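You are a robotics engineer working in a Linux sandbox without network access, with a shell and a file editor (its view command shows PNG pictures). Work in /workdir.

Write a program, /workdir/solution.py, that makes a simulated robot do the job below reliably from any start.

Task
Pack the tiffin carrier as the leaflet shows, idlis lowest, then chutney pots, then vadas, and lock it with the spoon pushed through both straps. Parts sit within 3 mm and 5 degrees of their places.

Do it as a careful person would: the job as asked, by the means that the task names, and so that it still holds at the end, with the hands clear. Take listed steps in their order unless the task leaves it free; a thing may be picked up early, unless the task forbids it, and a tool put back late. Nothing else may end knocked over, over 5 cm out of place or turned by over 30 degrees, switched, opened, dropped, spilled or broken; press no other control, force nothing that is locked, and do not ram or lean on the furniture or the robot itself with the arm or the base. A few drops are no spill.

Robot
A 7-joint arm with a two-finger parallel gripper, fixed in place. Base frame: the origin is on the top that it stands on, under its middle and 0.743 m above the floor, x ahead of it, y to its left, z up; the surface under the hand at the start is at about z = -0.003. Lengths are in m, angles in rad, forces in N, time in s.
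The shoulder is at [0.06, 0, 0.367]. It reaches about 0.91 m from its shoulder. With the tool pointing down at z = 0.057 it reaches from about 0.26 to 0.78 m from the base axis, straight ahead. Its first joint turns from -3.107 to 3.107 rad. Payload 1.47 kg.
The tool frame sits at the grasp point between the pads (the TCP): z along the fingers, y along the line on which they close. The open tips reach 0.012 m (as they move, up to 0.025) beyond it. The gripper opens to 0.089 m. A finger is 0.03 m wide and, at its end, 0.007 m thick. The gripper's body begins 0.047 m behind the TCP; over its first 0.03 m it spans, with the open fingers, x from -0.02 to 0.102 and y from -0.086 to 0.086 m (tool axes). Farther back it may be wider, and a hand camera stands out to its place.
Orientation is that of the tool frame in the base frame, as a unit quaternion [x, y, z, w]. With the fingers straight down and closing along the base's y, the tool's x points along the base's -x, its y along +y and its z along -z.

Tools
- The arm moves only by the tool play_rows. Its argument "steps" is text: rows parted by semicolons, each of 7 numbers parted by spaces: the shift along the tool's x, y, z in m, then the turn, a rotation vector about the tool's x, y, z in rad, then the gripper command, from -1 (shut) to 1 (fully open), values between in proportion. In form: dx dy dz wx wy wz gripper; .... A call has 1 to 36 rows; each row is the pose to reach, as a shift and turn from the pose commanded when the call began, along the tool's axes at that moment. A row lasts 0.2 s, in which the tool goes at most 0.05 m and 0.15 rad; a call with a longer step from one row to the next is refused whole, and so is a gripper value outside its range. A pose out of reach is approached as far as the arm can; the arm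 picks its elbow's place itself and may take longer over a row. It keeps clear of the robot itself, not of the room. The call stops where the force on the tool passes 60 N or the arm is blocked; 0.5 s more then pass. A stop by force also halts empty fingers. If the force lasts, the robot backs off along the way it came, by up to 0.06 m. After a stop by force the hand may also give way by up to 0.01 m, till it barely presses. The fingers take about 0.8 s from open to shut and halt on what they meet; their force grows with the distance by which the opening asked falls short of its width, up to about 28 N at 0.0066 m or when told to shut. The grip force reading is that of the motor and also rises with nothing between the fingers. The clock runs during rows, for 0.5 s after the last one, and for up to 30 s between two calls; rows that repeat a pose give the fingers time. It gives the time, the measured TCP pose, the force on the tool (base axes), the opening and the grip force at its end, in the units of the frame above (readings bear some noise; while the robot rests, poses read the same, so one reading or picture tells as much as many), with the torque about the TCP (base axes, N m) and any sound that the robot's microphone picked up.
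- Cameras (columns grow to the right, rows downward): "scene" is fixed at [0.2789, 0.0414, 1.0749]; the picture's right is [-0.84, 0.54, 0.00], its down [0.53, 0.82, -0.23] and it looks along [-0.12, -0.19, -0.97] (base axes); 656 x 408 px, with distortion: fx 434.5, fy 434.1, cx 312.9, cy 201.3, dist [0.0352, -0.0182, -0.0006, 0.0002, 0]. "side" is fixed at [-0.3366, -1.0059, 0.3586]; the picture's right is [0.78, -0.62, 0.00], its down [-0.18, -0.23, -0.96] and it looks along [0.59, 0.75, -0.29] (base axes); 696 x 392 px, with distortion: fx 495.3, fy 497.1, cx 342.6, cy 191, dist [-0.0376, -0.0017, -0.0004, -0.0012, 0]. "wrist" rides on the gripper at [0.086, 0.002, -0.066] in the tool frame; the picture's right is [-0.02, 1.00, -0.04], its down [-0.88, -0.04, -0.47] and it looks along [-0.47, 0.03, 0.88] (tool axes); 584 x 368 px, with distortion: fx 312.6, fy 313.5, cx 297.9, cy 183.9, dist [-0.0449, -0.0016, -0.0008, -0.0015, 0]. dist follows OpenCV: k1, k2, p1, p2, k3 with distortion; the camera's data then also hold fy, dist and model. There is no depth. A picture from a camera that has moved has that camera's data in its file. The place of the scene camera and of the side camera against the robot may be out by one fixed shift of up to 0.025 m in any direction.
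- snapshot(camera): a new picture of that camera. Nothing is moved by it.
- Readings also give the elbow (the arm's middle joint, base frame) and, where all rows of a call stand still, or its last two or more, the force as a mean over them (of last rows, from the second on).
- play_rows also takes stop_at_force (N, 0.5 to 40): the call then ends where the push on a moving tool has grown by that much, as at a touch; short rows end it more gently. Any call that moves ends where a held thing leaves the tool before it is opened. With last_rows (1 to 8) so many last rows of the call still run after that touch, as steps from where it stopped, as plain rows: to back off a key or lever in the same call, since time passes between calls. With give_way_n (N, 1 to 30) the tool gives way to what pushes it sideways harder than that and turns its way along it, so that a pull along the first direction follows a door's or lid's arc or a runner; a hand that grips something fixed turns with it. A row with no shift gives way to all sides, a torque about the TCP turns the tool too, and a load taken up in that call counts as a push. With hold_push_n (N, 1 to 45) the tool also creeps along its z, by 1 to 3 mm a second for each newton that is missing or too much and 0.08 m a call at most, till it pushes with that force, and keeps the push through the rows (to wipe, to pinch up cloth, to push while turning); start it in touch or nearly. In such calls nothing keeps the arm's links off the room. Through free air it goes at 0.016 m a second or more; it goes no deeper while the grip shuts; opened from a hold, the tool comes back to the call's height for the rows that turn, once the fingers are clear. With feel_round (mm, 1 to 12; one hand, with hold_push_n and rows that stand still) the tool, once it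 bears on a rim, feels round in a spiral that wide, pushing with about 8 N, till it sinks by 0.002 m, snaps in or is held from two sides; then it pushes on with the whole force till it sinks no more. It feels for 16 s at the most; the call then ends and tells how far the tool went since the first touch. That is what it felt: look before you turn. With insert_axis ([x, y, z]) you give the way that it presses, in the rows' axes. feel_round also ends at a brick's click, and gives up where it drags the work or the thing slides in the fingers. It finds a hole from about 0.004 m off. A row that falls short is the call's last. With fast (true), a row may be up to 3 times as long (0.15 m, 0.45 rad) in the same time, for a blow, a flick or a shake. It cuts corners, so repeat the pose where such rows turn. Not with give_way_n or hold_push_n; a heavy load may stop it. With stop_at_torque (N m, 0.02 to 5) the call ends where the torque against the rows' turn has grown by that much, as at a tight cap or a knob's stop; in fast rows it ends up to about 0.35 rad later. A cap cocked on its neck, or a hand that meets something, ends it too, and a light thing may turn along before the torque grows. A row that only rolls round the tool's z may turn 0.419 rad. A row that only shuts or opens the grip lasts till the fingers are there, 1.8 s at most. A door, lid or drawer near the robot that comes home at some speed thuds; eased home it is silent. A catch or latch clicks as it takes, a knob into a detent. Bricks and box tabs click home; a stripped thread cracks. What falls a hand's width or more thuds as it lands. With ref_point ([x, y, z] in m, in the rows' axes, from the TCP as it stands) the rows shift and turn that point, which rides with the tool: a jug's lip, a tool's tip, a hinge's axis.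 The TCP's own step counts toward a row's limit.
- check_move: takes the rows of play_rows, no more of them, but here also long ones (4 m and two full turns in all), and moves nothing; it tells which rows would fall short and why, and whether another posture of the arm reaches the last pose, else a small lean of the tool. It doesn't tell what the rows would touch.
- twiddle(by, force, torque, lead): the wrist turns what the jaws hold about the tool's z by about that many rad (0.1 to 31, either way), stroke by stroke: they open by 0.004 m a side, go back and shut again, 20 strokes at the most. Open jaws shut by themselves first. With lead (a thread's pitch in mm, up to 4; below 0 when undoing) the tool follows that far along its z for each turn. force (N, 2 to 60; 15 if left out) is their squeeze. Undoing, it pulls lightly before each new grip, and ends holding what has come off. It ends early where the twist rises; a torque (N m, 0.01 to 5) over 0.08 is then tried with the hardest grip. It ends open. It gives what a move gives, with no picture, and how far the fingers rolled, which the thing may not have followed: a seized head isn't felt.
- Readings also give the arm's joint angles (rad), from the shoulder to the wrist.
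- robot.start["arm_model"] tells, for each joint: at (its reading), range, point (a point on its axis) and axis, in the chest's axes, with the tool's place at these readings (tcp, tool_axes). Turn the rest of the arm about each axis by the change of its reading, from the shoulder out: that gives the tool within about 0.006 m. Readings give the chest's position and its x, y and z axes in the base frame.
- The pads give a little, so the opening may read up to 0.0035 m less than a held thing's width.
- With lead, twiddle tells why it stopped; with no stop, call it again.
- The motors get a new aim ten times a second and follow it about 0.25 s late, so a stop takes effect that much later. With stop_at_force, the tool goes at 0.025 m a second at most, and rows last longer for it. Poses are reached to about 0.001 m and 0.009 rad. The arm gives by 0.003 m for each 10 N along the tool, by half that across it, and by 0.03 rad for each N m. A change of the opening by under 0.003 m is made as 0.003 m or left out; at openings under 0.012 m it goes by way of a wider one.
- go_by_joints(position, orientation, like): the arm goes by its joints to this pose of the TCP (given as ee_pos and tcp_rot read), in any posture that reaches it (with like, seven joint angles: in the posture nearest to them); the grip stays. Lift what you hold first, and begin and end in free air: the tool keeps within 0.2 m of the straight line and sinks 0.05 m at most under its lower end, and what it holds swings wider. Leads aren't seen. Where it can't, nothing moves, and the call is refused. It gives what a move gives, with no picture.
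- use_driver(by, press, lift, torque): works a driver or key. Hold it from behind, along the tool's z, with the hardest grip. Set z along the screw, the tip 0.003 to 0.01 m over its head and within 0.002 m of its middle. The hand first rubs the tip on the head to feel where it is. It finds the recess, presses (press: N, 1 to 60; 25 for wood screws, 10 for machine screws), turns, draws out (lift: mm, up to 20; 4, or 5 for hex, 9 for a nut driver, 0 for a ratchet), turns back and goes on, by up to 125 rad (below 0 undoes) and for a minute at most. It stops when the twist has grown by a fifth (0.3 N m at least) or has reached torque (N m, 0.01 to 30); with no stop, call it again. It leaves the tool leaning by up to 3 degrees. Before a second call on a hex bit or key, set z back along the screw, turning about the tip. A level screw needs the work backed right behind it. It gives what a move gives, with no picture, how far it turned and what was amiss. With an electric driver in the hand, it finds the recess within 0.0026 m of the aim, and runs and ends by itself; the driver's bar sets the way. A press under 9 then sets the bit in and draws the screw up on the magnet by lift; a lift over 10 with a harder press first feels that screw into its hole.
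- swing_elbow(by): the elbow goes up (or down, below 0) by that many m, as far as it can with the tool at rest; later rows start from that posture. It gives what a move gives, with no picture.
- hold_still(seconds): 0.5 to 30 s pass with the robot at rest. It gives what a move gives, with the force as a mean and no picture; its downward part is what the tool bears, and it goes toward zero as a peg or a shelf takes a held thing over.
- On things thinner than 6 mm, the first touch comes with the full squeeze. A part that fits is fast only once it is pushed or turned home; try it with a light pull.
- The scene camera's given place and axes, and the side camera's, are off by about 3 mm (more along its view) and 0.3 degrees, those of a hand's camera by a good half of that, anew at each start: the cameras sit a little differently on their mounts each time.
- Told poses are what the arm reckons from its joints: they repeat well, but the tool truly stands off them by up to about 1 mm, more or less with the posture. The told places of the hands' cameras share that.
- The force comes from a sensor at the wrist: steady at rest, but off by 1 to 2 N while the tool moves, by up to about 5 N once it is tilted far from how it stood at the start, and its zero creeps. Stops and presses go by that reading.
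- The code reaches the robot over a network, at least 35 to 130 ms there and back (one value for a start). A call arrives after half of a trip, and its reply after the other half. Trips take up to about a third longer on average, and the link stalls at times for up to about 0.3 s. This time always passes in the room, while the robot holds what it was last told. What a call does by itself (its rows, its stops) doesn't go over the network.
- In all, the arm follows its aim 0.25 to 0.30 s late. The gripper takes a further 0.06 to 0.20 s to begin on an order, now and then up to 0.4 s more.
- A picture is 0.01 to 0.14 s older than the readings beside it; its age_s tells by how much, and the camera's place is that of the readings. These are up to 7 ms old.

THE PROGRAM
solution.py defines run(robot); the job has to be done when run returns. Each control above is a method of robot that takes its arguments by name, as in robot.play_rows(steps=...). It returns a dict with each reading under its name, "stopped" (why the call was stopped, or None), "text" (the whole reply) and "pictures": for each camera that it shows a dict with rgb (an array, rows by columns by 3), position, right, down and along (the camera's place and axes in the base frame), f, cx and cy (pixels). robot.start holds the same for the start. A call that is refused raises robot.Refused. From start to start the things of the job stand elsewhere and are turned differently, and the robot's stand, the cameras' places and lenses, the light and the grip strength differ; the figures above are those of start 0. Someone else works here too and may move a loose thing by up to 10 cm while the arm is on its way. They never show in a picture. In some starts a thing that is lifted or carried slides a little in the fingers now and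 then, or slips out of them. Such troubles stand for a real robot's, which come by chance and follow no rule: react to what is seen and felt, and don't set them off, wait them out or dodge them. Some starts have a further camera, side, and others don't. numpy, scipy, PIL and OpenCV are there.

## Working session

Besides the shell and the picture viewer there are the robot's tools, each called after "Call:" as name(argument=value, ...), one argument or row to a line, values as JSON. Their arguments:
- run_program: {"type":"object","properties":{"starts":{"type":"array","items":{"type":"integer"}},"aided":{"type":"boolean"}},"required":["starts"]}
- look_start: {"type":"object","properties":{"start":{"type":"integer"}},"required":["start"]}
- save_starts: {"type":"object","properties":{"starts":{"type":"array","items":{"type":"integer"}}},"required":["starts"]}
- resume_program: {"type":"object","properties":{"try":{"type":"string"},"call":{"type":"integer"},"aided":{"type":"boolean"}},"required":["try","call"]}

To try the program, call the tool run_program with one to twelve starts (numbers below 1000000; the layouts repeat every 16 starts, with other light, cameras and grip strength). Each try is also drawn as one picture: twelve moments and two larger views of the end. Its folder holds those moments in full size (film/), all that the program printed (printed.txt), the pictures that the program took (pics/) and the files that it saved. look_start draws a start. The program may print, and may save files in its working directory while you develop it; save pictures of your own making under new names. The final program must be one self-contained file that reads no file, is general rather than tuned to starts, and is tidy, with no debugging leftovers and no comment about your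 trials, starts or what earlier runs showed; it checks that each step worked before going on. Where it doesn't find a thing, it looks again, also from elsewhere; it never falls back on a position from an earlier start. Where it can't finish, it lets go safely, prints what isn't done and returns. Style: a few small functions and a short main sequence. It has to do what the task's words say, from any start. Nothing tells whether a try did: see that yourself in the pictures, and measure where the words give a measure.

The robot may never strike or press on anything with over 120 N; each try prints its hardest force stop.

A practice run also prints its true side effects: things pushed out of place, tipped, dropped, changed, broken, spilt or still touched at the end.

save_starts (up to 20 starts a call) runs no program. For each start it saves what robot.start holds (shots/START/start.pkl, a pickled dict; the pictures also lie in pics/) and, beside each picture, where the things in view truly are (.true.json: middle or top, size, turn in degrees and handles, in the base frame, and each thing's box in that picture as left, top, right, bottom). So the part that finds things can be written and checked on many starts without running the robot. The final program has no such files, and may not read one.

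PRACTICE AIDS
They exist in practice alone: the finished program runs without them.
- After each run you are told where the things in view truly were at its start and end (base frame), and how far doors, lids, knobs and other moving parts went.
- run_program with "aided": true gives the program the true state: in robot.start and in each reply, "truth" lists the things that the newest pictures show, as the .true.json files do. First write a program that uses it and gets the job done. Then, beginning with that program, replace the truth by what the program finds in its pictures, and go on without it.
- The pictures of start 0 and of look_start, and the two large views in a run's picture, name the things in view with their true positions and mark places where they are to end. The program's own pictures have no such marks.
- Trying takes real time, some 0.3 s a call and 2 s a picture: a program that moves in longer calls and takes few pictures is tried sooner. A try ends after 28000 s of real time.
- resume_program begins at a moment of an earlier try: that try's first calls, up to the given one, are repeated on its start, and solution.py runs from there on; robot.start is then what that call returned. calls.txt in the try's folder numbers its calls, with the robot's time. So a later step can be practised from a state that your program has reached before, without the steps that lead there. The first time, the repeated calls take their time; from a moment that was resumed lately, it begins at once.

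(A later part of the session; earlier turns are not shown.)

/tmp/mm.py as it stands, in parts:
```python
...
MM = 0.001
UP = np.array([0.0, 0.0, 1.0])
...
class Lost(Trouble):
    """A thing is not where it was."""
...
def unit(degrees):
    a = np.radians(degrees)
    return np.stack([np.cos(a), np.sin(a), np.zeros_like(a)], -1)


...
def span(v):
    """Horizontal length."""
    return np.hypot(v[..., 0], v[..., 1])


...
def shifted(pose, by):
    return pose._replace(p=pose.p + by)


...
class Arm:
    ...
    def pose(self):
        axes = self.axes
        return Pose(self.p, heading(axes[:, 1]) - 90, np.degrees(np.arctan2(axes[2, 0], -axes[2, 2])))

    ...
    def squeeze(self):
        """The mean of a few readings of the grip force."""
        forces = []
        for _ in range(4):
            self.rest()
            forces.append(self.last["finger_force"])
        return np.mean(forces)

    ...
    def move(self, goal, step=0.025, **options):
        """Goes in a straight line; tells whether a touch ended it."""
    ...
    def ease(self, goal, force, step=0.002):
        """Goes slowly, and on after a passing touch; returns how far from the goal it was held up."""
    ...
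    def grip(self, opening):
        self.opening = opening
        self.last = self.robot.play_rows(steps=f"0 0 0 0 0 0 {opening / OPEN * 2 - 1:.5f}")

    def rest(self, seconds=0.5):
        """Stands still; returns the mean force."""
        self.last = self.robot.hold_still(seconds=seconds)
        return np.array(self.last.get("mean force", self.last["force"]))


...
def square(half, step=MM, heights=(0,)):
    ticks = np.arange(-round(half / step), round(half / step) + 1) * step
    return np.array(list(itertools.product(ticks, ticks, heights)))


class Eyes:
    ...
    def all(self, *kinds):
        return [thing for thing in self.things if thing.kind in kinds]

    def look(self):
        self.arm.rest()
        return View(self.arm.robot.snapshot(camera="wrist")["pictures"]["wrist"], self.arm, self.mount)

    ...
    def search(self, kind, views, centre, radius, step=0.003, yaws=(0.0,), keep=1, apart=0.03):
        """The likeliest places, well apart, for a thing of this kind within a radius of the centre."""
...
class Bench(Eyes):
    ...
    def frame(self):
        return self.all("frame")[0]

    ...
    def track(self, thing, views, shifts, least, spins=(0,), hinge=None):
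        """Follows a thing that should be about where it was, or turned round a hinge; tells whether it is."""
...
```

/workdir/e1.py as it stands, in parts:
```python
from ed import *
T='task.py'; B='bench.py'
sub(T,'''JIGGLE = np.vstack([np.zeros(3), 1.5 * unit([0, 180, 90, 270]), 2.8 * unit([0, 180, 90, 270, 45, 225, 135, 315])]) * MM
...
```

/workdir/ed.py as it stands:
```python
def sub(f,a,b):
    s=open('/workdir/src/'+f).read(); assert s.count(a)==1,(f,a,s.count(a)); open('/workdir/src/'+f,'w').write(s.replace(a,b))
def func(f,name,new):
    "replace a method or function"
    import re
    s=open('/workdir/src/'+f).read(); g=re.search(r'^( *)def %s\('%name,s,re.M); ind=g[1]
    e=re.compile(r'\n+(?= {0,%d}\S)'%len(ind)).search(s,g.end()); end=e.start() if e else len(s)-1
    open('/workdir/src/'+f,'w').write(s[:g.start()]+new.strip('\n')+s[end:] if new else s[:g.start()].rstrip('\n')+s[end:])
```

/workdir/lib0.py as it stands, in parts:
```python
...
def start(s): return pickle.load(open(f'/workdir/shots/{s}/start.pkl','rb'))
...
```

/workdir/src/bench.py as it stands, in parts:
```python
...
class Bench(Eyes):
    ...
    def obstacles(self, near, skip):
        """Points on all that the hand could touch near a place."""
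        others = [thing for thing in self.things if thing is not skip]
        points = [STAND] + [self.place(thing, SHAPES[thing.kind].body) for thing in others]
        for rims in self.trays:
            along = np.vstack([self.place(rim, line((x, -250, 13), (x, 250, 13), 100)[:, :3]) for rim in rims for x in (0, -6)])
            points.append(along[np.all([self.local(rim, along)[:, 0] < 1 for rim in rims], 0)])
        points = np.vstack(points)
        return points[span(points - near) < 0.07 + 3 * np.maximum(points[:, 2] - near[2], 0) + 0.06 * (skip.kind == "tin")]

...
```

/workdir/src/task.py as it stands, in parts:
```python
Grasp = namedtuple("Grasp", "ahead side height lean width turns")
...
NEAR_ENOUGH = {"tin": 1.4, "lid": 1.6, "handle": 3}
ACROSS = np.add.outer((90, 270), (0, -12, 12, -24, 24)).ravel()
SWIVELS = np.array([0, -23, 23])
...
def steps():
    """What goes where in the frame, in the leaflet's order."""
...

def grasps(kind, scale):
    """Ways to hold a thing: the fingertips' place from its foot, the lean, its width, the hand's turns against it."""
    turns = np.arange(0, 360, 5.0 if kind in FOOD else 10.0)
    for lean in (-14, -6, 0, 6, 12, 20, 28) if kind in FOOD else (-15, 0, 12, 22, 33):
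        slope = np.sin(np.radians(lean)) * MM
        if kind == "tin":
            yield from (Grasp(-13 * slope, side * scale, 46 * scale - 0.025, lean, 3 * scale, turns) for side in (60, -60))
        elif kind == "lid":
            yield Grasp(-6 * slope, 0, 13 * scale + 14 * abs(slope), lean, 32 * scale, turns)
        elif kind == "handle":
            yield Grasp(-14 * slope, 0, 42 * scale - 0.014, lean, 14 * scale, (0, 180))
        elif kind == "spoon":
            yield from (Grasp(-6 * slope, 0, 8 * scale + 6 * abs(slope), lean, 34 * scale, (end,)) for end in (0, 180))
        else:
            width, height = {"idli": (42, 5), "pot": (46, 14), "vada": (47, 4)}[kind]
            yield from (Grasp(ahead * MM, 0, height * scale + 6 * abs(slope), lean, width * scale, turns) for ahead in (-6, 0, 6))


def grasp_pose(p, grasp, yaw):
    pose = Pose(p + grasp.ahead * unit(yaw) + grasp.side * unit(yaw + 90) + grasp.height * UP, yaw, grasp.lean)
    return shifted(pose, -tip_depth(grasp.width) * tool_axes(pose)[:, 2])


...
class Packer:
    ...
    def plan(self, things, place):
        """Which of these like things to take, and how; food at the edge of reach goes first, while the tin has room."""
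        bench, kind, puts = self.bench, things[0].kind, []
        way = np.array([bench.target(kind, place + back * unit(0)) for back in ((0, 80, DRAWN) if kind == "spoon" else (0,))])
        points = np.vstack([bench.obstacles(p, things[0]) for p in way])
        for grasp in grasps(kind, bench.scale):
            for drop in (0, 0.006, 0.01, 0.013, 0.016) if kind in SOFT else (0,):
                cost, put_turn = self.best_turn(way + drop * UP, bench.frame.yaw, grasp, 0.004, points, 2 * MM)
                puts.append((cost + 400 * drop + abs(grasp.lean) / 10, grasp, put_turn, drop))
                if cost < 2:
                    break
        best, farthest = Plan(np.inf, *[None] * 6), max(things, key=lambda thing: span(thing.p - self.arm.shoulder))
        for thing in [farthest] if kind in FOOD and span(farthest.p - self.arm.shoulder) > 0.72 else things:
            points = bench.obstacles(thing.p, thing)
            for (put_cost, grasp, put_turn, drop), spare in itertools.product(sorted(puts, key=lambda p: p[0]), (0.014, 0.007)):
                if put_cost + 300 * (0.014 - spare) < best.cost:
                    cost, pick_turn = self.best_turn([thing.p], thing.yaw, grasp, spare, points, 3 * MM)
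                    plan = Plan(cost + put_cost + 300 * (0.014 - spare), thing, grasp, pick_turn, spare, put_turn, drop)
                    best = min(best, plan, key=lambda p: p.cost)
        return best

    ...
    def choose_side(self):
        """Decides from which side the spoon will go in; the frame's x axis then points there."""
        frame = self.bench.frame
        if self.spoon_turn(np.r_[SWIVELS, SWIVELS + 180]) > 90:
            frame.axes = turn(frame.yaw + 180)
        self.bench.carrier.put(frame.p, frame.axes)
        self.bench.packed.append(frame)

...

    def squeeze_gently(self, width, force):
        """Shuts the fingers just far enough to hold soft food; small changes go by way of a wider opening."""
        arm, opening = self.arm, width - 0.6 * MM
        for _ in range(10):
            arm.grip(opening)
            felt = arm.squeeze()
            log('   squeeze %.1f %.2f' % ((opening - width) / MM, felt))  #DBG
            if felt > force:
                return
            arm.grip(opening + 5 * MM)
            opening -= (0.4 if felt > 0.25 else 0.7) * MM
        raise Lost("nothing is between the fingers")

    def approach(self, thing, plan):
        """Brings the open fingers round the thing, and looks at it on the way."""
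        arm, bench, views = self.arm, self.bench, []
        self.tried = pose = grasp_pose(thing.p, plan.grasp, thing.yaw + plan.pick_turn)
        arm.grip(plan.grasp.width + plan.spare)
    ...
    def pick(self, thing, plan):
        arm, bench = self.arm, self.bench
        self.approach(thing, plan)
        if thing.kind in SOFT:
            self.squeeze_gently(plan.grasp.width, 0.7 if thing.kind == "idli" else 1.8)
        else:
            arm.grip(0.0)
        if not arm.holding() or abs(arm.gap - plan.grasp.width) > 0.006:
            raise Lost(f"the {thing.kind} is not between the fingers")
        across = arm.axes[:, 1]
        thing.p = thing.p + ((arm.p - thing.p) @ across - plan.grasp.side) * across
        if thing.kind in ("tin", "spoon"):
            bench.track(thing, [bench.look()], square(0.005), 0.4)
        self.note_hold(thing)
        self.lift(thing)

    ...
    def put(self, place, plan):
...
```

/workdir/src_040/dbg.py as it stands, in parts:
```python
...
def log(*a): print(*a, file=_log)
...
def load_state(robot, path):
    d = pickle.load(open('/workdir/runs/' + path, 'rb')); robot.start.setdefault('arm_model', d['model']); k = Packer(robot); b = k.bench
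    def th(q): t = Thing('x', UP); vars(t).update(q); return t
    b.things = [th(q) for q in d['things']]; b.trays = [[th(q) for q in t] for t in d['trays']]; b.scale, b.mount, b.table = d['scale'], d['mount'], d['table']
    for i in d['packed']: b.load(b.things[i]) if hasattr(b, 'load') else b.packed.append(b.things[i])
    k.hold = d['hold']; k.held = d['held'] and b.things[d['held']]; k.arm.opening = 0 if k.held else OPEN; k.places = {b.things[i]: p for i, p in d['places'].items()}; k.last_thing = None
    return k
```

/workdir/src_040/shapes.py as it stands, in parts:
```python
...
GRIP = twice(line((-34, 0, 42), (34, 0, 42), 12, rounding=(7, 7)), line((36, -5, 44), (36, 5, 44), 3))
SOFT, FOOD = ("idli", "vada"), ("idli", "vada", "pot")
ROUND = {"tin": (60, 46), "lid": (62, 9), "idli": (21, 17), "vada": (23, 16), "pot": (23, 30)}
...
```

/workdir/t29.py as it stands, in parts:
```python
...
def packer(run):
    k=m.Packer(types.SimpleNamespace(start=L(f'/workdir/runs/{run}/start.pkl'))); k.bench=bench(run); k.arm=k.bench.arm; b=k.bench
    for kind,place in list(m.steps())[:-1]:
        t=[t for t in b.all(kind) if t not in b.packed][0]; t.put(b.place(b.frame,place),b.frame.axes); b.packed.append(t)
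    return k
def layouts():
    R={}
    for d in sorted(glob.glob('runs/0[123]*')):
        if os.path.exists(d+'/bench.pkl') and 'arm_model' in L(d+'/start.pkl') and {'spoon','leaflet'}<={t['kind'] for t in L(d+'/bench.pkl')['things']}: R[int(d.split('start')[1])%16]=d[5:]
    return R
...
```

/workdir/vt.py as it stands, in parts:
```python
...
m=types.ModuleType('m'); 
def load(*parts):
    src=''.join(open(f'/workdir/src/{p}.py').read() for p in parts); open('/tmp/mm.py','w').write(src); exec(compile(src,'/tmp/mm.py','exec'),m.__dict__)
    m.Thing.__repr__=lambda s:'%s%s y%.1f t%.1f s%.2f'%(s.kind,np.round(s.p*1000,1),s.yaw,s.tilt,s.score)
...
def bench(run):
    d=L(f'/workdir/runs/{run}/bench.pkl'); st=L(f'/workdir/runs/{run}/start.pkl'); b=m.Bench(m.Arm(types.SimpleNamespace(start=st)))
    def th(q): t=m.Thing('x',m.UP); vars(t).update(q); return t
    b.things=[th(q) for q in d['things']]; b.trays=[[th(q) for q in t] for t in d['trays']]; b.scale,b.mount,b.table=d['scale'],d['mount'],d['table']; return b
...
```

```bash
cd /workdir && cat > sq3 <<'E'
#!/usr/bin/env python3
# sq3 RUN_startN k...: gap/force sequences of the k-th soft picks
import sys,re
segs=[s for s in open(f'/workdir/runs/{sys.argv[1]}/log.txt').read().split('\nPLAN ')[1:] if 'squeeze' in s]
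for k in sys.argv[2:]:
    s=segs[int(k)]; print(sys.argv[1],k,re.sub(' +',' ',s.split('\n')[0]).replace('t0.0 ','')); a=s.rindex('track',0,s.index('squeeze')); print('  ',re.search(r'ERR.*?\]|no truth',s[a:])[0],re.search(r'#\d+',s[a:])[0],end=' '); o=[]
    for l in re.split('FELL|TROUBLE',s[a:])[0].split('\n'):
        g=re.search(r'#\d+ (\w).* g([\d.]+)/([\d.]+)',l)
        if g: o.append((' %s:'%g[2] if g[1]!='h' else '')+g[3]+('!' if 'left the' in l else '')+',')
        if 'squeeze' in l: o.append('|')
    print(''.join(o).replace(', ',' ').replace(',|','|'))
E
chmod +x sq3; ./sq3 041_start20 4; ./sq3 041_start17 4; ./sq3 041_start24 0; ./sq3 041_start25 1; ./sq3 041_start19 4; ./sq3 041_start16 6 9
```

```text
041_start20 4 idli[ 462.9 -587.2 -4.1] y-0.0 s0.79 c1.0 [0.006 0. 0.0056 6. 0.0417] [105. 0.014 210. 0. ]
   ERR [ 0.2 -0.6 -0.1] #374  56.2:0.1 56.2:0.1 41.3:0.5,0.2,1.1,0.1,0.5| 46.0:0.1 41.3:0.4,0.3,0.1,0.0,0.2| 45.2:0.1 37.8:20.0,0.0,0.0,0.0,0.0| 44.5:0.0 39.8:0.0,0.1,0.1,0.1,0.1| 44.5:0.0 38.2:0.3,0.1,0.3,0.1,0.0| 43.7:0.1 37.8:1.1,1.0,0.7,0.6,0.9| 37.4:0.0 37.4:0.0 37.4:0.1 37.4:0.1,0.2,0.1,0.1,0.0,0.1,
041_start17 4 vada[358. 84.3 -3.3] y0.0 s0.74 c0.8 [0.006 0. 0.0044 6. 0.0442] [235. 0.014 205. 0. ]
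   ERR [ 0.3 -0.7 -0.3] #788  58.0:0.0 58.0:0.0 44.3:1.2!,2.0,1.0,1.8,1.4| 48.2:0.0 43.2:0.0,7.4,0.1,19.4,2.5| 44.3:2.9 44.3:3.0 44.3:3.3 44.3:2.7,2.5 44.3:2.7 44.3:2.9 44.3:3.1,2.7 49.3:0.1,0.0,0.1,
041_start24 0 idli[ 339.6 -520.5 -1.6] y-0.0 s0.82 c1.2 [0.006 0. 0.0053 6. 0.0394] [120. 0.014 210. 0. ]
   ERR [-0.2  0.  -0.6] #125  53.7:0.1 53.7:0.1 38.9:1.0,0.5,0.8,0.2,0.8| 43.5:0.2 38.9:0.6,0.4,0.2,0.1,0.3| 42.9:0.0 38.9:10.6,3.1,2.9,3.0,3.2| 38.9:3.2 38.9:3.7 38.9:3.3 38.9:3.7,3.0 38.9:2.9 38.9:3.4 38.9:3.3,3.0 43.2:0.1,0.1,0.2,
041_start25 1 idli[359.5 13.5 3.9] y0.0 s0.80 c7.2 [0.006 0. 0.0053 6. 0.0389] [230. 0.014 325. 0.013]
   ERR [ 2.  -0.5  0.9] #239  52.5:0.1 52.5:0.1 38.9:0.1,0.2,0.0,0.4,0.0| 43.7:0.1 37.6:11.4,1.7,1.2,1.2,1.9| 38.4:1.6!,2.0 38.4:1.9 38.4:2.0 38.4:1.8 38.4:1.6,1.5 38.4:1.5 38.4:1.1 38.4:1.5,1.3 43.3:0.0,0.0,0.0,
041_start19 4 vada[ 283.5 -265.7 -2. ] y-0.0 s0.76 c10.3 [0.006 0. 0.0043 0. 0.0509] [130. 0.014 205. 0. ]
   ERR [-0.1 -0.1 -1. ] #927  64.8:0.1 64.8:0.1 50.4:7.6,1.4,1.5,1.5,1.8| 55.2:0.2 51.2:2.0,1.9,2.0,1.5,1.9| 51.2:2.2 51.2:1.7 51.2:1.6 51.2:2.0 51.2:1.6,2.0 51.2:1.9 51.2:1.8 51.2:1.7,1.7 56.0:0.0,0.0,0.1,
041_start16 6 vada[ 242.4 -452.1 -0.2] y-0.0 s0.74 c0.1 [-0.006 0. 0.0043 0. 0.0503] [110. 0.014 270. 0. ]
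   ERR [ 0.2  1.2 -1.2] #840  64.0:0.0 64.0:0.0 50.4:1.2,0.8,1.1,0.8,0.4| 54.4:0.1 49.2:0.1!,0.0,0.1,0.1,0.0| 54.0:0.0 48.4:0.1,0.8,0.1,0.5,0.2| 53.2:0.1 48.4:0.2,0.0,0.0,0.1,0.0| 53.2:0.0 47.6:0.6,0.6,0.4,0.3,0.9| 52.4:0.0 47.2:1.5,1.8,1.7,0.9,1.4| 52.0:0.0 46.8:0.0!,0.1,0.1,0.1,0.1| 52.0:0.0 46.0:0.1,0.0,0.2,0.1,0.0| 50.8:0.1 45.2:0.9,0.9,0.6,0.8,0.6| 50.0:0.0 45.6:0.7,0.2,0.5,0.3,0.2| 50.4:0.0,
041_start16 9 vada[ 249.3 -447.8 -0.2] y-0.0 s0.48 c0.1 [-0.006 0. 0.0043 0. 0.0503] [100. 0.014 270. 0. ]
   ERR [ 2.   2.  -1.2] #1116  64.4:0.0 64.4:0.1 49.6:0.0,0.1,0.1,0.1,0.1| 54.4:0.1 49.6:0.2,0.2,0.0,0.1,0.1| 53.6:0.0 48.4:0.0,0.0,0.0,0.0,0.0| 53.6:0.1 47.6:0.2,0.1,0.0,0.0,0.0| 52.4:0.1 46.4:0.0,0.1,0.0,0.0,0.0| 51.6:0.0 46.4:0.1,0.1,0.1,0.0,0.1| 51.6:0.0 45.6:1.4,0.6,0.3,0.7,0.9| 50.8:0.1 45.2:1.3,1.0,0.7,1.2,1.2| 50.0:0.1 44.0:2.1,2.5,2.6,2.8,3.2| 44.0:2.7 44.0:2.5 44.0:2.5 44.0:2.7 44.0:3.0,2.6 44.0:2.6 44.0:2.7 44.0:2.3,2.5 48.8:0.1,0.0,0.0,
```

```bash
cd /workdir && cat > tt <<'E'
#!/usr/bin/env python3
# tt RUN_startN kind x y from to: true changes of a thing
import sys,glob,pickle,numpy as np
p=np.array([float(sys.argv[3]),float(sys.argv[4])])/1000; last=None
for f in sorted(glob.glob(f'/workdir/runs/{sys.argv[1]}/s[0-9]*.pkl')):
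    c=pickle.load(open(f,'rb'))
    if not int(sys.argv[5])<=c['call']<=int(sys.argv[6]): continue
    Q=[q for q in c['truth'] if q['name'].endswith(sys.argv[2])]
    q=min(Q,key=lambda q:np.linalg.norm(q['centre'][:2]-p)); s=str([q[k] for k in ('centre','size','yaw','tilt')])
    if s!=last: print(f[-8:-4],c['call'],s)
    last=s
E
chmod +x tt; ./tt 041_start16 vada 242 -452 800 1200; ./sq3 041_start16 7 8; ./lg 041_start16 838 842;  ./sq3 041_start26 2 3
```

```text
s079 809 [[0.242, -0.453, 0.012], [0.049, 0.051, 0.021], 174.0, 0]
s085 905 [[0.242, -0.452, 0.012], [0.049, 0.051, 0.021], 173.0, 0]
s091 997 [[0.244, -0.45, 0.012], [0.049, 0.051, 0.021], 172.0, 0]
s097 1089 [[0.247, -0.45, 0.012], [0.049, 0.051, 0.021], 172.0, 0]
s103 1178 [[0.225, -0.272, 0.104], [0.049, 0.051, 0.021], 54.0, 0]
041_start16 7 vada[ 240.2 -452.5 -0.2] y-0.0 s0.66 c0.1 [-0.006 0. 0.0043 0. 0.0503] [110. 0.014 270. 0. ]
   ERR [ 2.5  1.3 -1.2] #932  64.0:0.1 64.0:0.2 50.0:0.1,0.0,0.1,0.0,0.1| 54.8:0.1 48.8:0.1,0.1,0.0,0.1,0.1| 54.0:0.0 48.0:0.0,0.1,0.0,0.0,0.2| 52.8:0.1 48.0:0.0,0.1,0.0,0.1,0.1| 52.8:0.0 46.8:0.1,0.0,0.2,0.1,0.1| 52.0:0.0 46.0:0.1,0.0,0.1,0.0,0.1| 50.8:0.0 45.2:0.4,0.9,0.9,0.4,0.5| 50.0:0.1 45.2:0.1,0.3,0.6,0.6,0.5| 50.4:0.2 44.8:1.2,0.7,1.1,0.8,0.3| 49.6:0.0 44.8:0.6,0.8,0.5,0.9,0.7| 48.8:0.1,
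041_start16 8 vada[ 247.4 -448. -0.2] y0.0 s0.45 c0.1 [-0.006 0. 0.0043 0. 0.0503] [100. 0.014 270. 0. ]
   ERR [ 2.6  1.9 -1.2] #1024  64.8:0.1 64.8:0.1 49.6:0.2,0.0,0.0,0.1,0.0| 54.8:0.0 48.8:0.1,0.0,0.1,0.1,0.0| 53.6:0.0 48.8:0.0,0.0,0.0,0.1,0.1| 53.6:0.0 47.6:0.1,0.1,0.0,0.0,0.0| 52.8:0.1 46.8:0.0,0.0,0.0,0.0,0.1| 51.6:0.0 46.0:1.1,0.6,0.5,0.4,0.3| 50.8:0.0 46.0:0.2,0.2,0.1,0.3,0.4| 51.2:0.1 45.6:0.8,0.8,0.4,1.1,0.7| 50.4:0.1 44.8:1.4,1.4,1.6,1.5,1.8| 50.0:0.0 44.8:1.9,2.4,1.4,1.5,1.7| 49.6:0.1,
 #838 hold [243.7 -457.5 57.] y110.0 l0.0 F [0.42, 0.75, 0.54] g64.0/0.0 
 #839 snap s084
track vada[242.2 -451.8 -0.2] y-0.0 s0.66 by [-0.2 -0.1 0.] ERR [0.2 1.2 -1.2] was0.64 +0
 #840 play 1 [243.6 -457.4 57.] y110.0 l0.0 F [0.5, 0.9, 0.5] g64.0/0.0 
 #841 play 10 @3 [244.7 -457.8 27.2] y110.0 l0.0 F [0.4, 0.9, 0.6] g64.0/0.0 
 #842 play 1 [244.8 -457.7 27.2] y110.0 l0.0 F [0.31, 1.03, 0.58] g50.4/1.2 
041_start26 2 idli[ 379.8 -414.6 -2. ] y0.0 s0.70 c12.0 [ 0.006 0. 0.0076 28. 0.0402] [250. 0.014 70. 0.013]
   ERR [ 0.3 -1.1 -0. ] #280  54.4:0.0 54.4:0.0 39.7:0.1,0.1,0.1,0.2,0.0| 44.3:0.1 38.4:0.1,0.0,0.1,0.2,0.1| 43.7:0.1 38.4:0.1,0.0,0.0,0.2,0.0| 43.7:0.0 37.6:0.1,0.2,0.1,0.0,0.1| 42.4:0.1 36.3:0.0,0.1,0.3,0.1,0.1| 41.6:0.0 36.3:0.0,0.2,0.1,0.2,0.1| 41.6:0.1 35.9:1.4,1.1,0.3,1.4,1.1| 35.9:1.2 35.9:1.2 35.9:1.2 35.9:1.4,1.0 35.9:0.9 35.9:1.0 35.9:1.2,1.1 39.9:0.1,0.1,0.0,
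041_start26 3 idli[ 501.7 -408.4 -2. ] y0.0 s0.79 c16.1 [ 0.006 0. 0.0076 28. 0.0402] [240. 0.014 110. 0.016]
   ERR [ 0.3 -1.1 -0. ] #435  53.6:0.2 53.6:0.0 39.7:0.0,0.1,0.1,0.1,0.0| 44.7:0.0 38.9:0.1,0.1,0.0,0.1,0.1| 43.7:0.1 37.6:0.0,0.1,0.1,0.0,0.1| 42.8:0.0 37.6:0.0,0.0,0.1,0.0,0.0| 42.8:0.1 36.7:0.0,0.5,0.4,0.0,0.3| 41.6:0.1 36.7:0.0,0.0,0.1,0.1,0.0| 41.6:0.0 36.3:1.0,0.3,0.7,0.9,1.1| 36.3:1.4 36.3:0.6 36.3:1.1 36.3:0.7,0.7,0.4,1.4,0.7,1.0 36.3:0.8 36.3:1.0 36.3:0.9,0.5 41.2:0.0,0.1,0.1,
```

```bash
cd /workdir && cat > t36.py <<'E'
import glob,re,numpy as np,collections
R=collections.defaultdict(list); H=collections.defaultdict(list); first=collections.defaultdict(list)
for d in sorted(glob.glob('runs/0[234]*')):
    if not glob.glob(d+'/log.txt'): continue
    for s in open(d+'/log.txt').read().split('\nPLAN ')[1:]:
        S=[(float(a),float(b)) for a,b in re.findall(r'squeeze (\S+) (\S+)\n',s)]
        if not S: continue
        parts=s.split('   squeeze'); pk=[max([float(x) for x in re.findall(r' g[\d.]+/([\d.]+)',p)][-5:]) for p in parts[:-1]]
        for i in range(1,len(S)): R[s[0]].append((S[i-1][1],round(S[i-1][0]-S[i][0],1),S[i][1],pk[i],'left the' in parts[i]))
        first[s[0]].append((S[0][1],pk[0]))
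        H[s[0]].append((S[-1][1],'slipped' in s,d[5:]))
for k in 'iv':
    A=np.array(R[k]); print(k,len(H[k]),'first',np.histogram([f[0] for f in first[k]],[0,.25,.7,1.5,2.5,3.5,30])[0],'spikes',sum(f[1]>6 for f in first[k]))
    for lo,hi in ((0,.13),(.13,.25),(.25,.5),(.5,.9),(.9,1.3),(1.3,1.8)):
        B=A[(A[:,0]>lo)&(A[:,0]<=hi)]
        if len(B): print('  prev',lo,hi,'n',len(B),'next',np.histogram(B[:,2],[0,.15,.25,.7,1.2,1.8,2.5,3.5,30])[0],'spikes',(B[:,3]>6).sum(),'left',int(B[:,4].sum()))
    print('  slipped',[(f,d) for f,s,d in H[k] if s]); print('  held',np.histogram([f for f,s,d in H[k] if not s],[0,.8,.9,1,1.2,1.5,2,3,30])[0])
E
python3 t36.py; grep -l twiddle runs/*/calls.txt | head
```

```text
i 163 first [87 44 31  1  0  0] spikes 0
  prev 0 0.13 n 110 next [26  3 29 36 15  0  1  0] spikes 1 left 0
  prev 0.13 0.25 n 28 next [ 3  2  3  6 12  1  1  0] spikes 4 left 1
  prev 0.25 0.5 n 63 next [ 4  7 14  9 25  4  0  0] spikes 0 left 0
  prev 0.5 0.9 n 40 next [ 1  1 11  4 16  7  0  0] spikes 0 left 1
  slipped [(1.77, '028_start11'), (0.85, '041_start20'), (1.12, '041_start20'), (0.72, '041_start20'), (0.73, '041_start20'), (0.8, '041_start20')]
  held [15 13 16 29 34 45  3  2]
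v 82 first [23 11 24 16  4  4] spikes 2
  prev 0 0.13 n 47 next [19  0  9 10  9  0  0  0] spikes 0 left 0
  prev 0.13 0.25 n 6 next [0 0 0 1 4 1 0 0] spikes 0 left 1
  prev 0.25 0.5 n 14 next [2 0 2 6 3 1 0 0] spikes 0 left 0
  prev 0.5 0.9 n 32 next [ 1  2  7  3 17  2  0  0] spikes 2 left 1
  prev 0.9 1.3 n 47 next [ 2  1  3  5 21 11  4  0] spikes 2 left 5
  prev 1.3 1.8 n 58 next [ 1  0  1  3  9 39  2  3] spikes 1 left 2
  slipped [(1.88, '041_start19')]
  held [ 2  0  0  0  0 20 49 10]
```

```bash
cd /workdir && python3 - <<'E'
from ed import *
sub('bench.py','if thing is not skip]','if thing is not skip or thing.kind == "frame"]')
E
cat > src/exp.py <<'E'


def run(robot):
    k = load_state(robot, '041_start20/state110.pkl'); arm = k.arm
    for w in (40.9, 40.6, 40.3, 40.0, 39.7):
        for up in (3.2, 12):
            o = []
            for _ in range(10):
                arm.grip((w + up) * MM); t = arm.last['time_s']; arm.grip(w * MM); f = arm.last['finger_force']; t = arm.last['time_s'] - t
                o.append('%.1f' % arm.squeeze() + ('(%.0f)' % f if f > 4 else ''))
            print(w, up, *o, 't%.2f' % t)
E
./mk task.py exp.py dbg.py
```

```text
(no output)
```

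Call:
resume_program(
  try="041_start20",
  call=123,
)

```text
start 20: the program ran to its end; ended at 901 s after 600 calls; force stops 0; side effects: tiffin idli3 broken; the hand isn't clear of tiffin handle; picture: runs/042_start20/film.png
truly, at the start (base frame, m): tiffin frame middle [0.365, -0.23, 0.079], turned 37.0 degrees; tiffin tin middle [0.359, 0.023, 0.019], turned 73.0 degrees; tiffin tin middle [0.222, 0.004, 0.019], turned 7.0 degrees; tiffin tin middle [0.341, 0.155, 0.019], turned -83.0 degrees; tiffin lid middle [0.204, 0.136, 0.01], turned 125.0 degrees; idli middle [0.463, -0.586, 0.006], turned -28.0 degrees; idli middle [0.379, -0.392, 0.006], turned -90.0 degrees; idli middle [0.477, -0.504, 0.006], turned -144.0 degrees; idli middle [0.329, -0.471, 0.006], turned 117.0 degrees; chutney pot middle [0.39, -0.563, 0.011], turned 156.0 degrees; chutney pot middle [0.466, -0.43, 0.011], turned -61.0 degrees; chutney pot middle [0.399, -0.472, 0.011], turned -91.0 degrees; vada middle [0.431, -0.373, 0.006], turned -12.0 degrees; vada middle [0.329, -0.588, 0.006], turned -151.0 degrees; vada middle [0.321, -0.412, 0.006], turned -30.0 degrees; tiffin handle middle [0.272, -0.5, 0.02], turned -83.0 degrees
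truly, at the end (base frame, m): tiffin frame middle [0.365, -0.23, 0.079], turned 37.0 degrees; tiffin tin middle [0.359, 0.023, 0.019], turned 73.0 degrees; tiffin tin middle [0.222, 0.004, 0.019], turned 7.0 degrees; tiffin tin middle [0.365, -0.23, 0.019], turned -116.0 degrees; tiffin lid middle [0.204, 0.136, 0.01], turned 125.0 degrees; idli middle [0.463, -0.586, 0.006], turned -28.0 degrees; idli middle [0.379, -0.392, 0.006], turned -90.0 degrees; idli middle [0.477, -0.504, 0.006], turned -144.0 degrees; idli middle [0.331, -0.473, 0.006], turned 116.0 degrees; chutney pot middle [0.39, -0.563, 0.011], turned 156.0 degrees; chutney pot middle [0.466, -0.43, 0.011], turned -61.0 degrees; chutney pot middle [0.399, -0.472, 0.011], turned -91.0 degrees; vada middle [0.431, -0.373, 0.006], turned -12.0 degrees; vada middle [0.329, -0.588, 0.006], turned -151.0 degrees; vada middle [0.321, -0.412, 0.006], turned -30.0 degrees; tiffin handle middle [0.262, -0.471, 0.02], turned -83.0 degrees
40.9 3.2 0.0 0.1 0.1 0.3 0.2 0.1 0.1 0.0 0.1 0.0 t1.40
40.9 12 0.1 0.1 0.0 0.0 0.0 0.1 0.1 0.1 0.1 0.1 t1.20
40.6 3.2 0.5 0.7 0.6 0.6 0.2 0.5 0.4 0.4 0.4 0.3 t1.50
40.6 12 0.3 0.0 0.2 0.5 0.7 0.6 0.2 0.2 0.1 0.8 t1.10
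40.3 3.2 0.8 0.5 0.5 0.5 0.5 0.4 0.4 0.6 0.7 0.7 t1.40
40.3 12 0.6 0.6 0.7 0.7 0.7 0.4 0.7 0.3 0.5 0.4 t1.10
40.0 3.2 0.8 0.7 0.6 0.6 0.9 0.5 0.5 0.6 0.9 1.1 t1.40
40.0 12 0.5 0.5 1.1 0.5 0.7 0.6 1.1 0.9 0.5 0.4 t1.10
39.7 3.2 1.0 0.1 0.0 0.0 0.1 0.0 0.1 0.1 0.1 0.1 t1.40
39.7 12 0.0 0.1 0.1 0.0 0.0 0.1 0.1 0.1 0.1 0.1 t1.20
```

```bash
cd /workdir; cat > src/exp.py <<'E'


def run(robot):
    k = load_state(robot, '041_start20/state110.pkl'); arm = k.arm; arm.rest(); pose = arm.pose
    for w in (40.5, 40, 39.5, 39, 38.5, 38, 37, 40):
        o = []
        for _ in range(4):
            arm.grip((w + 7) * MM); arm.move(shifted(pose, .016 * UP), .005); arm.grip(w * MM); free = arm.rest()[2]
            hit = arm.move(pose, .002, stop_at_force=6); fz = arm.last['force'][2] - free; z = (arm.p - pose.p)[2] / MM; f = arm.squeeze()
            arm.move(shifted(pose, .03 * UP), .01); g = arm.squeeze(); arm.move(pose, .005, stop_at_force=3)
            o.append('%sz%.1f F%.1f %.1f>%.1f' % ('!' * hit, z, fz, f, g))
        print(w, *o, sep='; ')
E
./mk task.py exp.py dbg.py
```

```text
(no output)
```

Call:
resume_program(
  try="041_start20",
  call=123,
)

```text
start 20: the program ran to its end; ended at 826 s after 481 calls; force stops 0; side effects: tiffin idli3 broken; the hand isn't clear of tiffin handle; picture: runs/043_start20/film.png
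truly, at the start (base frame, m): tiffin frame middle [0.365, -0.23, 0.079], turned 37.0 degrees; tiffin tin middle [0.359, 0.023, 0.019], turned 73.0 degrees; tiffin tin middle [0.222, 0.004, 0.019], turned 7.0 degrees; tiffin tin middle [0.341, 0.155, 0.019], turned -83.0 degrees; tiffin lid middle [0.204, 0.136, 0.01], turned 125.0 degrees; idli middle [0.463, -0.586, 0.006], turned -28.0 degrees; idli middle [0.379, -0.392, 0.006], turned -90.0 degrees; idli middle [0.477, -0.504, 0.006], turned -144.0 degrees; idli middle [0.329, -0.471, 0.006], turned 117.0 degrees; chutney pot middle [0.39, -0.563, 0.011], turned 156.0 degrees; chutney pot middle [0.466, -0.43, 0.011], turned -61.0 degrees; chutney pot middle [0.399, -0.472, 0.011], turned -91.0 degrees; vada middle [0.431, -0.373, 0.006], turned -12.0 degrees; vada middle [0.329, -0.588, 0.006], turned -151.0 degrees; vada middle [0.321, -0.412, 0.006], turned -30.0 degrees; tiffin handle middle [0.272, -0.5, 0.02], turned -83.0 degrees
truly, at the end (base frame, m): tiffin frame middle [0.365, -0.23, 0.079], turned 37.0 degrees; tiffin tin middle [0.359, 0.023, 0.019], turned 73.0 degrees; tiffin tin middle [0.222, 0.004, 0.019], turned 7.0 degrees; tiffin tin middle [0.365, -0.23, 0.019], turned -116.0 degrees; tiffin lid middle [0.204, 0.136, 0.01], turned 125.0 degrees; idli middle [0.463, -0.586, 0.006], turned -28.0 degrees; idli middle [0.379, -0.392, 0.006], turned -90.0 degrees; idli middle [0.477, -0.504, 0.006], turned -144.0 degrees; idli middle [0.332, -0.476, 0.006], turned 117.0 degrees; chutney pot middle [0.39, -0.563, 0.011], turned 156.0 degrees; chutney pot middle [0.466, -0.43, 0.011], turned -61.0 degrees; chutney pot middle [0.399, -0.472, 0.011], turned -91.0 degrees; vada middle [0.431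, -0.373, 0.006], turned -12.0 degrees; vada middle [0.329, -0.588, 0.006], turned -151.0 degrees; vada middle [0.321, -0.412, 0.006], turned -30.0 degrees; tiffin handle middle [0.262, -0.471, 0.02], turned -83.0 degrees
40.5; z0.4 F-0.1 0.4>0.3; z-0.5 F0.4 0.6>0.4; z-0.5 F0.2 0.4>0.5; z0.7 F0.5 0.6>0.1
40; z1.1 F2.5 0.6>0.1; z0.9 F1.1 0.6>0.7; z0.3 F1.0 0.6>0.6; z1.1 F1.9 0.9>0.9
39.5; z0.6 F1.8 1.1>0.6; z1.0 F2.5 1.6>1.2; z0.7 F1.8 0.8>0.8; z0.7 F1.4 0.8>0.1
39; z1.0 F2.0 0.6>0.1; z1.5 F2.2 1.3>0.0; z1.2 F2.1 0.8>0.0; z1.1 F2.1 1.6>1.2
38.5; z1.9 F2.6 1.4>0.1; z0.6 F0.2 2.2>2.3; z-0.1 F1.7 2.0>1.8; z1.7 F2.8 2.0>0.0
38; z1.1 F3.4 2.8>0.0; z-0.2 F-0.3 0.1>0.1; z0.0 F0.5 0.1>0.1; z-0.3 F0.0 0.1>0.1
37; z0.1 F-0.1 0.0>0.1; z0.1 F0.7 0.1>0.1; z0.1 F0.4 0.1>0.1; z-0.5 F0.1 0.0>0.0
40; z0.5 F-0.0 0.0>0.0; z0.0 F0.3 0.1>0.1; z-0.1 F0.0 0.1>0.0; z0.3 F0.2 0.1>0.1
```

```bash
cd /workdir && cat > src/exp.py <<'E'


def run(robot):
    k = load_state(robot, '041_start20/state110.pkl'); arm, b = k.arm, k.bench; arm.rest(); yaw = arm.pose.yaw
    t = min(b.all('idli'), key=lambda t: span(t.p - arm.p)); arm.opening = arm.gap
    for h, a in ((2, 0), (3.5, 0), (5, 0), (6.5, 0), (8, 0), (3, 6), (3, -6), (3, 10)):
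        o = []
        for w, wedge in ((41.2, 0), (40.8, 0), (40.8, 0), (40.5, 1), (40, 1), (39.5, 1)):
            g = Grasp(a * MM, 0, h * MM, 0, .041, None); pose = grasp_pose(t.p, g, yaw)
            arm.grip(.052); arm.move(shifted(pose, .03 * UP), .005)
            if len(o) in (0, 3): b.track(t, [b.look()], square(.008), .7); pose = grasp_pose(t.p, g, yaw)
            if wedge: arm.grip(w * MM)
            free = arm.rest()[2]; hit = arm.move(pose, .002, stop_at_force=6); fz = arm.rest()[2] - free; z = (arm.p - pose.p)[2] / MM
            if not wedge: arm.grip(w * MM)
            f = arm.squeeze(); arm.move(shifted(pose, .03 * UP), .01); g = arm.squeeze(); arm.move(pose, .005, stop_at_force=3)
            o.append('%sz%.1f F%.1f %.1f>%.1f' % ('!' * hit, z, fz, f, g))
        print(h, a, *o, sep='; ')
E
./mk task.py exp.py dbg.py
```

```text
(no output)
```

Call:
resume_program(
  try="041_start20",
  call=123,
)

```text
start 20: the program ran to its end; ended at 1295 s after 801 calls; force stops 0; side effects: tiffin idli3 is still touched; picture: runs/044_start20/film.png
truly, at the start (base frame, m): tiffin frame middle [0.365, -0.23, 0.079], turned 37.0 degrees; tiffin tin middle [0.359, 0.023, 0.019], turned 73.0 degrees; tiffin tin middle [0.222, 0.004, 0.019], turned 7.0 degrees; tiffin tin middle [0.341, 0.155, 0.019], turned -83.0 degrees; tiffin lid middle [0.204, 0.136, 0.01], turned 125.0 degrees; idli middle [0.463, -0.586, 0.006], turned -28.0 degrees; idli middle [0.379, -0.392, 0.006], turned -90.0 degrees; idli middle [0.477, -0.504, 0.006], turned -144.0 degrees; idli middle [0.329, -0.471, 0.006], turned 117.0 degrees; chutney pot middle [0.39, -0.563, 0.011], turned 156.0 degrees; chutney pot middle [0.466, -0.43, 0.011], turned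 -61.0 degrees; chutney pot middle [0.399, -0.472, 0.011], turned -91.0 degrees; vada middle [0.431, -0.373, 0.006], turned -12.0 degrees; vada middle [0.329, -0.588, 0.006], turned -151.0 degrees; vada middle [0.321, -0.412, 0.006], turned -30.0 degrees; tiffin handle middle [0.272, -0.5, 0.02], turned -83.0 degrees
truly, at the end (base frame, m): tiffin frame middle [0.365, -0.23, 0.079], turned 37.0 degrees; tiffin tin middle [0.359, 0.023, 0.019], turned 73.0 degrees; tiffin tin middle [0.222, 0.004, 0.019], turned 7.0 degrees; tiffin tin middle [0.365, -0.23, 0.019], turned -116.0 degrees; tiffin lid middle [0.204, 0.136, 0.01], turned 125.0 degrees; idli middle [0.463, -0.586, 0.006], turned -28.0 degrees; idli middle [0.379, -0.392, 0.006], turned -90.0 degrees; idli middle [0.477, -0.504, 0.006], turned -144.0 degrees; idli middle [0.339, -0.471, 0.006], turned 116.0 degrees; chutney pot middle [0.39, -0.563, 0.011], turned 156.0 degrees; chutney pot middle [0.466, -0.43, 0.011], turned -61.0 degrees; chutney pot middle [0.403, -0.474, 0.011], turned -92.0 degrees; vada middle [0.431, -0.373, 0.006], turned -12.0 degrees; vada middle [0.329, -0.588, 0.006], turned -151.0 degrees; vada middle [0.321, -0.412, 0.006], turned -30.0 degrees; tiffin handle middle [0.262, -0.471, 0.02], turned -83.0 degrees
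2; 0; z0.1 F0.4 0.1>0.1; z0.3 F0.2 0.1>0.2; z0.2 F0.0 0.1>0.2; z0.2 F0.3 0.0>0.1; z-0.0 F0.3 0.7>0.6; z-0.2 F0.6 1.0>1.0
3.5; 0; z0.3 F0.0 0.0>0.1; z0.2 F0.1 0.6>0.5; z0.1 F-0.3 0.3>0.4; z-0.2 F0.2 0.2>0.6; z0.4 F0.4 0.6>0.8; z0.7 F0.8 1.0>1.1
5; 0; z0.3 F0.5 0.1>0.1; z0.3 F-0.1 0.6>0.5; z-0.1 F0.1 0.3>0.6; z0.4 F-0.1 0.3>0.2; z0.6 F0.5 0.5>0.6; z0.4 F1.2 1.1>1.0
6.5; 0; z-0.1 F-0.0 0.1>0.0; z0.5 F0.1 0.1>0.1; z0.4 F0.4 0.1>0.1; z0.3 F0.2 0.1>0.1; !z7.8 F1.6 0.5>0.1; z1.0 F1.9 1.0>0.0
8; 0; z0.7 F0.3 0.1>0.1; z-0.0 F0.2 0.0>0.1; z0.3 F0.0 0.1>0.0; z0.6 F0.1 0.1>0.1; z-0.2 F1.6 0.3>0.1; z-0.2 F1.3 0.6>0.1
3; 6; z0.1 F0.6 0.3>0.3; z-0.0 F0.2 0.4>0.4; z-0.0 F0.0 0.4>0.3; z-0.2 F0.4 0.5>0.6; z-0.2 F-0.2 0.8>0.7; !z2.8 F-0.2 1.2>1.3
3; -6; !z25.2 F-0.2 0.1>0.1; z0.6 F0.4 0.5>0.2; z-0.3 F0.3 0.7>0.5; z0.4 F0.4 0.2>0.3; z-0.0 F0.9 0.5>0.8; z-0.3 F0.8 1.4>1.0
3; 10; z-0.4 F0.4 0.1>0.0; z0.4 F0.3 0.5>0.6; z-0.0 F0.4 0.3>0.3; z-0.0 F0.1 0.2>0.2; z-0.4 F0.5 0.6>0.8; z-0.4 F1.2 1.0>0.9
```

```bash
cd /workdir && grep -A5 "stop_at=6" runs/043_start20/log.txt | grep -oE "g[0-9.]+/[0-9.]+|^--" | tr '\n' ' ' | sed 's/-- /\n/g; s/g//g' | awk 'NR%2==1 || NR==22' | head -14; python3 - <<'E'
import glob,re,numpy as np
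# stiffness per start: force gain for 0.4 mm steps, and shut force
for d in sorted(glob.glob('/workdir/runs/0[34]*')):
    if d[14:17] not in ('033','037','041'): continue
    T=open(d+'/log.txt').read(); G={'i':[],'v':[]}
    for s in T.split('\nPLAN ')[1:]:
        S=[(float(a),float(b)) for a,b in re.findall(r'squeeze (\S+) (\S+)\n',s)]
        S=[x for x in S if x[1]>.25]
        if len(S)>1: G[s[0]].append(round((S[-1][1]-S[0][1])/(S[0][0]-S[-1][0]),1))
    print(d[14:],G,max(map(float,re.findall(r' g[\d.]+/([\d.]+)',T))))
E
```

```text
41.0/0.2 41.3/0.4 41.3/0.1 41.3/0.7 41.3/0.6 41.3/0.4 
40.6/1.1 40.6/0.3 40.6/0.3 40.6/0.7 40.6/0.4 40.6/0.4 
40.2/0.9 40.2/1.2 40.2/0.5 40.2/0.6 40.2/0.2 39.8/0.1 
40.6/0.2 40.6/0.6 40.6/0.4 40.6/0.3 40.6/0.9 40.6/0.6 
40.6/1.1 40.6/1.3 40.2/1.5 40.2/0.8 40.2/0.7 40.2/0.6 
40.2/1.4 40.2/1.2 40.2/0.5 40.2/0.6 40.2/1.0 40.2/0.5 
39.8/1.3 39.8/0.7 39.8/0.7 39.8/0.5 39.8/0.4 39.4/0.1 
39.4/0.4 39.4/0.5 39.4/0.8 39.4/0.7 39.4/1.0 38.6/0.1 
39.4/1.5 39.4/1.3 39.4/1.6 39.4/1.1 39.4/1.6 38.2/0.1 
39.4/2.0 39.4/1.8 39.4/1.8 39.4/2.1 39.4/2.4 39.4/1.7 
38.6/3.6 32.8/10.9 37.8/0.0 37.8/0.0 37.8/0.1 37.8/0.0 
37.8/0.1 37.8/0.1 37.8/0.0 37.8/0.0 37.8/0.1 37.8/0.1 
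37.8/0.1 37.8/0.1 37.8/0.1 37.8/0.1 37.8/0.1 37.8/0.0 
36.7/0.1 36.7/0.0 36.7/0.0 36.7/0.0 36.7/0.1 36.7/0.0 
033_start11 {'i': [3.0], 'v': [2.0, 1.7, 1.2]} 28.7
033_start14 {'i': [2.5, 2.3], 'v': [1.2, 0.9, 3.0]} 28.5
033_start37 {'i': [], 'v': []} 27.4
033_start6 {'i': [2.2, 1.7, 1.2], 'v': [2.7, 1.1]} 28.5
037_start11 {'i': [1.8], 'v': [1.7, 1.0, 1.4]} 28.6
037_start13 {'i': [], 'v': [0.3, 1.8, 1.5]} 28.7
037_start14 {'i': [1.6, 1.3], 'v': [1.5, 1.4, 1.3]} 28.6
037_start3 {'i': [3.0, 2.2, 1.1, 2.0], 'v': [1.0]} 28.8
037_start37 {'i': [1.7, 1.4, 1.1], 'v': [3.1, 5.2]} 28.8
037_start7 {'i': [1.5, 0.8, 1.6], 'v': [1.1, 1.1, 1.1]} 26.8
037_start9 {'i': [3.7], 'v': [1.0, 1.2, 0.4]} 28.6
041_start13 {'i': [2.7, 2.9, 3.0], 'v': [0.7, 0.8, 1.5]} 28.6
041_start16 {'i': [2.6, 2.0, 2.6], 'v': [1.0, 0.6, -0.1, 0.0, 0.7, 2.7]} 28.5
041_start17 {'i': [0.1, 1.3], 'v': [14.5, 0.5]} 21.5
041_start18 {'i': [], 'v': []} 0.2
041_start19 {'i': [2.2, 0.5, 1.4], 'v': [0.7, 0.7, 0.2, 1.0]} 24.6
041_start20 {'i': [1.5, 0.7, 0.1, 0.1], 'v': []} 27.1
041_start24 {'i': [2.3, 4.3], 'v': [2.2]} 28.6
041_start25 {'i': [0.8], 'v': [1.2, 0.9, 1.6]} 25.7
041_start26 {'i': [0.4], 'v': [1.1]} 28.7
041_start28 {'i': [1.2, 0.9], 'v': []} 28.7
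041_start31 {'i': [3.2, 2.1], 'v': [0.7, 0.5, 1.2]} 28.9
041_start53 {'i': [3.0, 1.3], 'v': [1.8, 1.5, 1.5]} 28.7
```

```bash
cd /workdir && cat > t37.py <<'E'
# plans for all steps per layout
from t29 import *
for n,run in sorted(layouts().items()):
    k=m.Packer(types.SimpleNamespace(start=L(f'/workdir/runs/{run}/start.pkl'))); k.bench=b=bench(run); k.arm=b.arm; k.choose_side(); o=[]
    for kind,place in m.steps():
        p=k.plan([t for t in b.all(kind) if t not in b.packed],place); t=p.thing; t.put(b.place(b.frame,place),b.frame.axes); b.packed.append(t)
        if kind in m.SOFT or p.cost>8: o.append('%s%.0f/l%d/d%d'%(kind[0],p.cost-400*p.drop,p.grasp.lean,p.drop*1000))
    print(n,*o)
E
python3 t37.py > /tmp/old.txt; cat > e2.py <<'E'
from ed import *
func('task.py','grasps','''
def grasps(kind, scale):
    """Ways to hold a thing: the fingertips' place from its foot, the lean, its width, the hand's turns against it."""
    turns = np.arange(0, 360, 5.0 if kind in FOOD else 10.0)
    for lean in (-14, -6, 0, 6, 12, 20, 28) if kind in FOOD else (-15, 0, 12, 22, 33):
        rise, slope, _ = unit(lean) * MM
        if kind == "tin":
            yield from (Grasp(-13 * slope, side * scale, 46 * scale - 0.025, lean, 3 * scale, turns) for side in (60, -60))
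        elif kind == "lid":
            yield Grasp(-6 * slope, 0, 13 * scale + 14 * abs(slope), lean, 32 * scale, turns)
        elif kind == "handle":
            yield Grasp(-14 * slope, 0, 42 * scale - 0.014, lean, 14 * scale, (0, 180))
        elif kind == "spoon":
            yield from (Grasp(-6 * slope, 0, 8 * scale + 6 * abs(slope), lean, 34 * scale, (end,)) for end in (0, 180))
        elif kind == "pot":
            yield from (Grasp(ahead * MM, 0, 14 * scale + 6 * abs(slope), lean, 46 * scale, turns) for ahead in (-6, 0, 6))
        else:
            for ahead in (-8, -4, 0, 4, 8):
                height = 10 * scale - BITE * rise - ahead * slope
                if height > 12.5 * abs(slope) + 0.5 * MM:
                    yield Grasp(ahead * rise - BITE * slope, 0, height, lean, SOFT[kind][0] * scale, turns)
''')
sub('task.py','''ACROSS =''','''SOFT = {"idli": (42, 0.45), "vada": (47.8, 1.0)}  # the greatest width, the grip force that holds it
BITE = 6.3  # how far the fingertips reach past the widest part of soft food
ACROSS =''')
sub('shapes.py','SOFT, FOOD = ("idli", "vada"), ("idli", "vada", "pot")','FOOD = ("idli", "vada", "pot")')
sub('task.py','(0, 0.006, 0.01, 0.013, 0.016)','(0, 0.006, 0.01, 0.013, 0.0155, 0.018)')
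sub('task.py','0.7 if thing.kind == "idli" else 1.8','SOFT[thing.kind][1]')
func('task.py','squeeze_gently','''
    def squeeze_gently(self, width, force):
        """Narrows the fingers by small steps; jaws that shut on food dent it, so once they touch they slide down over it."""
        arm, pose, felt = self.arm, self.arm.pose, 0.0
        for opening in width - np.arange(0.3, 6, 0.5) * MM:
            if felt > 0.17:
                arm.move(shifted(pose, 0.012 * UP), 0.006)
            arm.grip(opening)
            if felt > 0.17:
                arm.ease(pose, 4)
            felt = arm.squeeze()
            log('   squeeze %.1f %.2f' % ((opening - width) / MM, felt))  #DBG
            if felt > force:
                return
            arm.grip(opening + 4 * MM)
        raise Lost("nothing is between the fingers")
''')
E
python3 e2.py; python3 t37.py > /tmp/new.txt; paste -d'\n' /tmp/old.txt /tmp/new.txt | sed -n '1,8p;19,22p;27,28p'; awk '{print $1,$4,$5,$8,$9}' /tmp/new.txt | paste - -
```

```text
Still running in the background as job /tmp/bash_jobs.1000/287567e58e6f (pid 10987).
```

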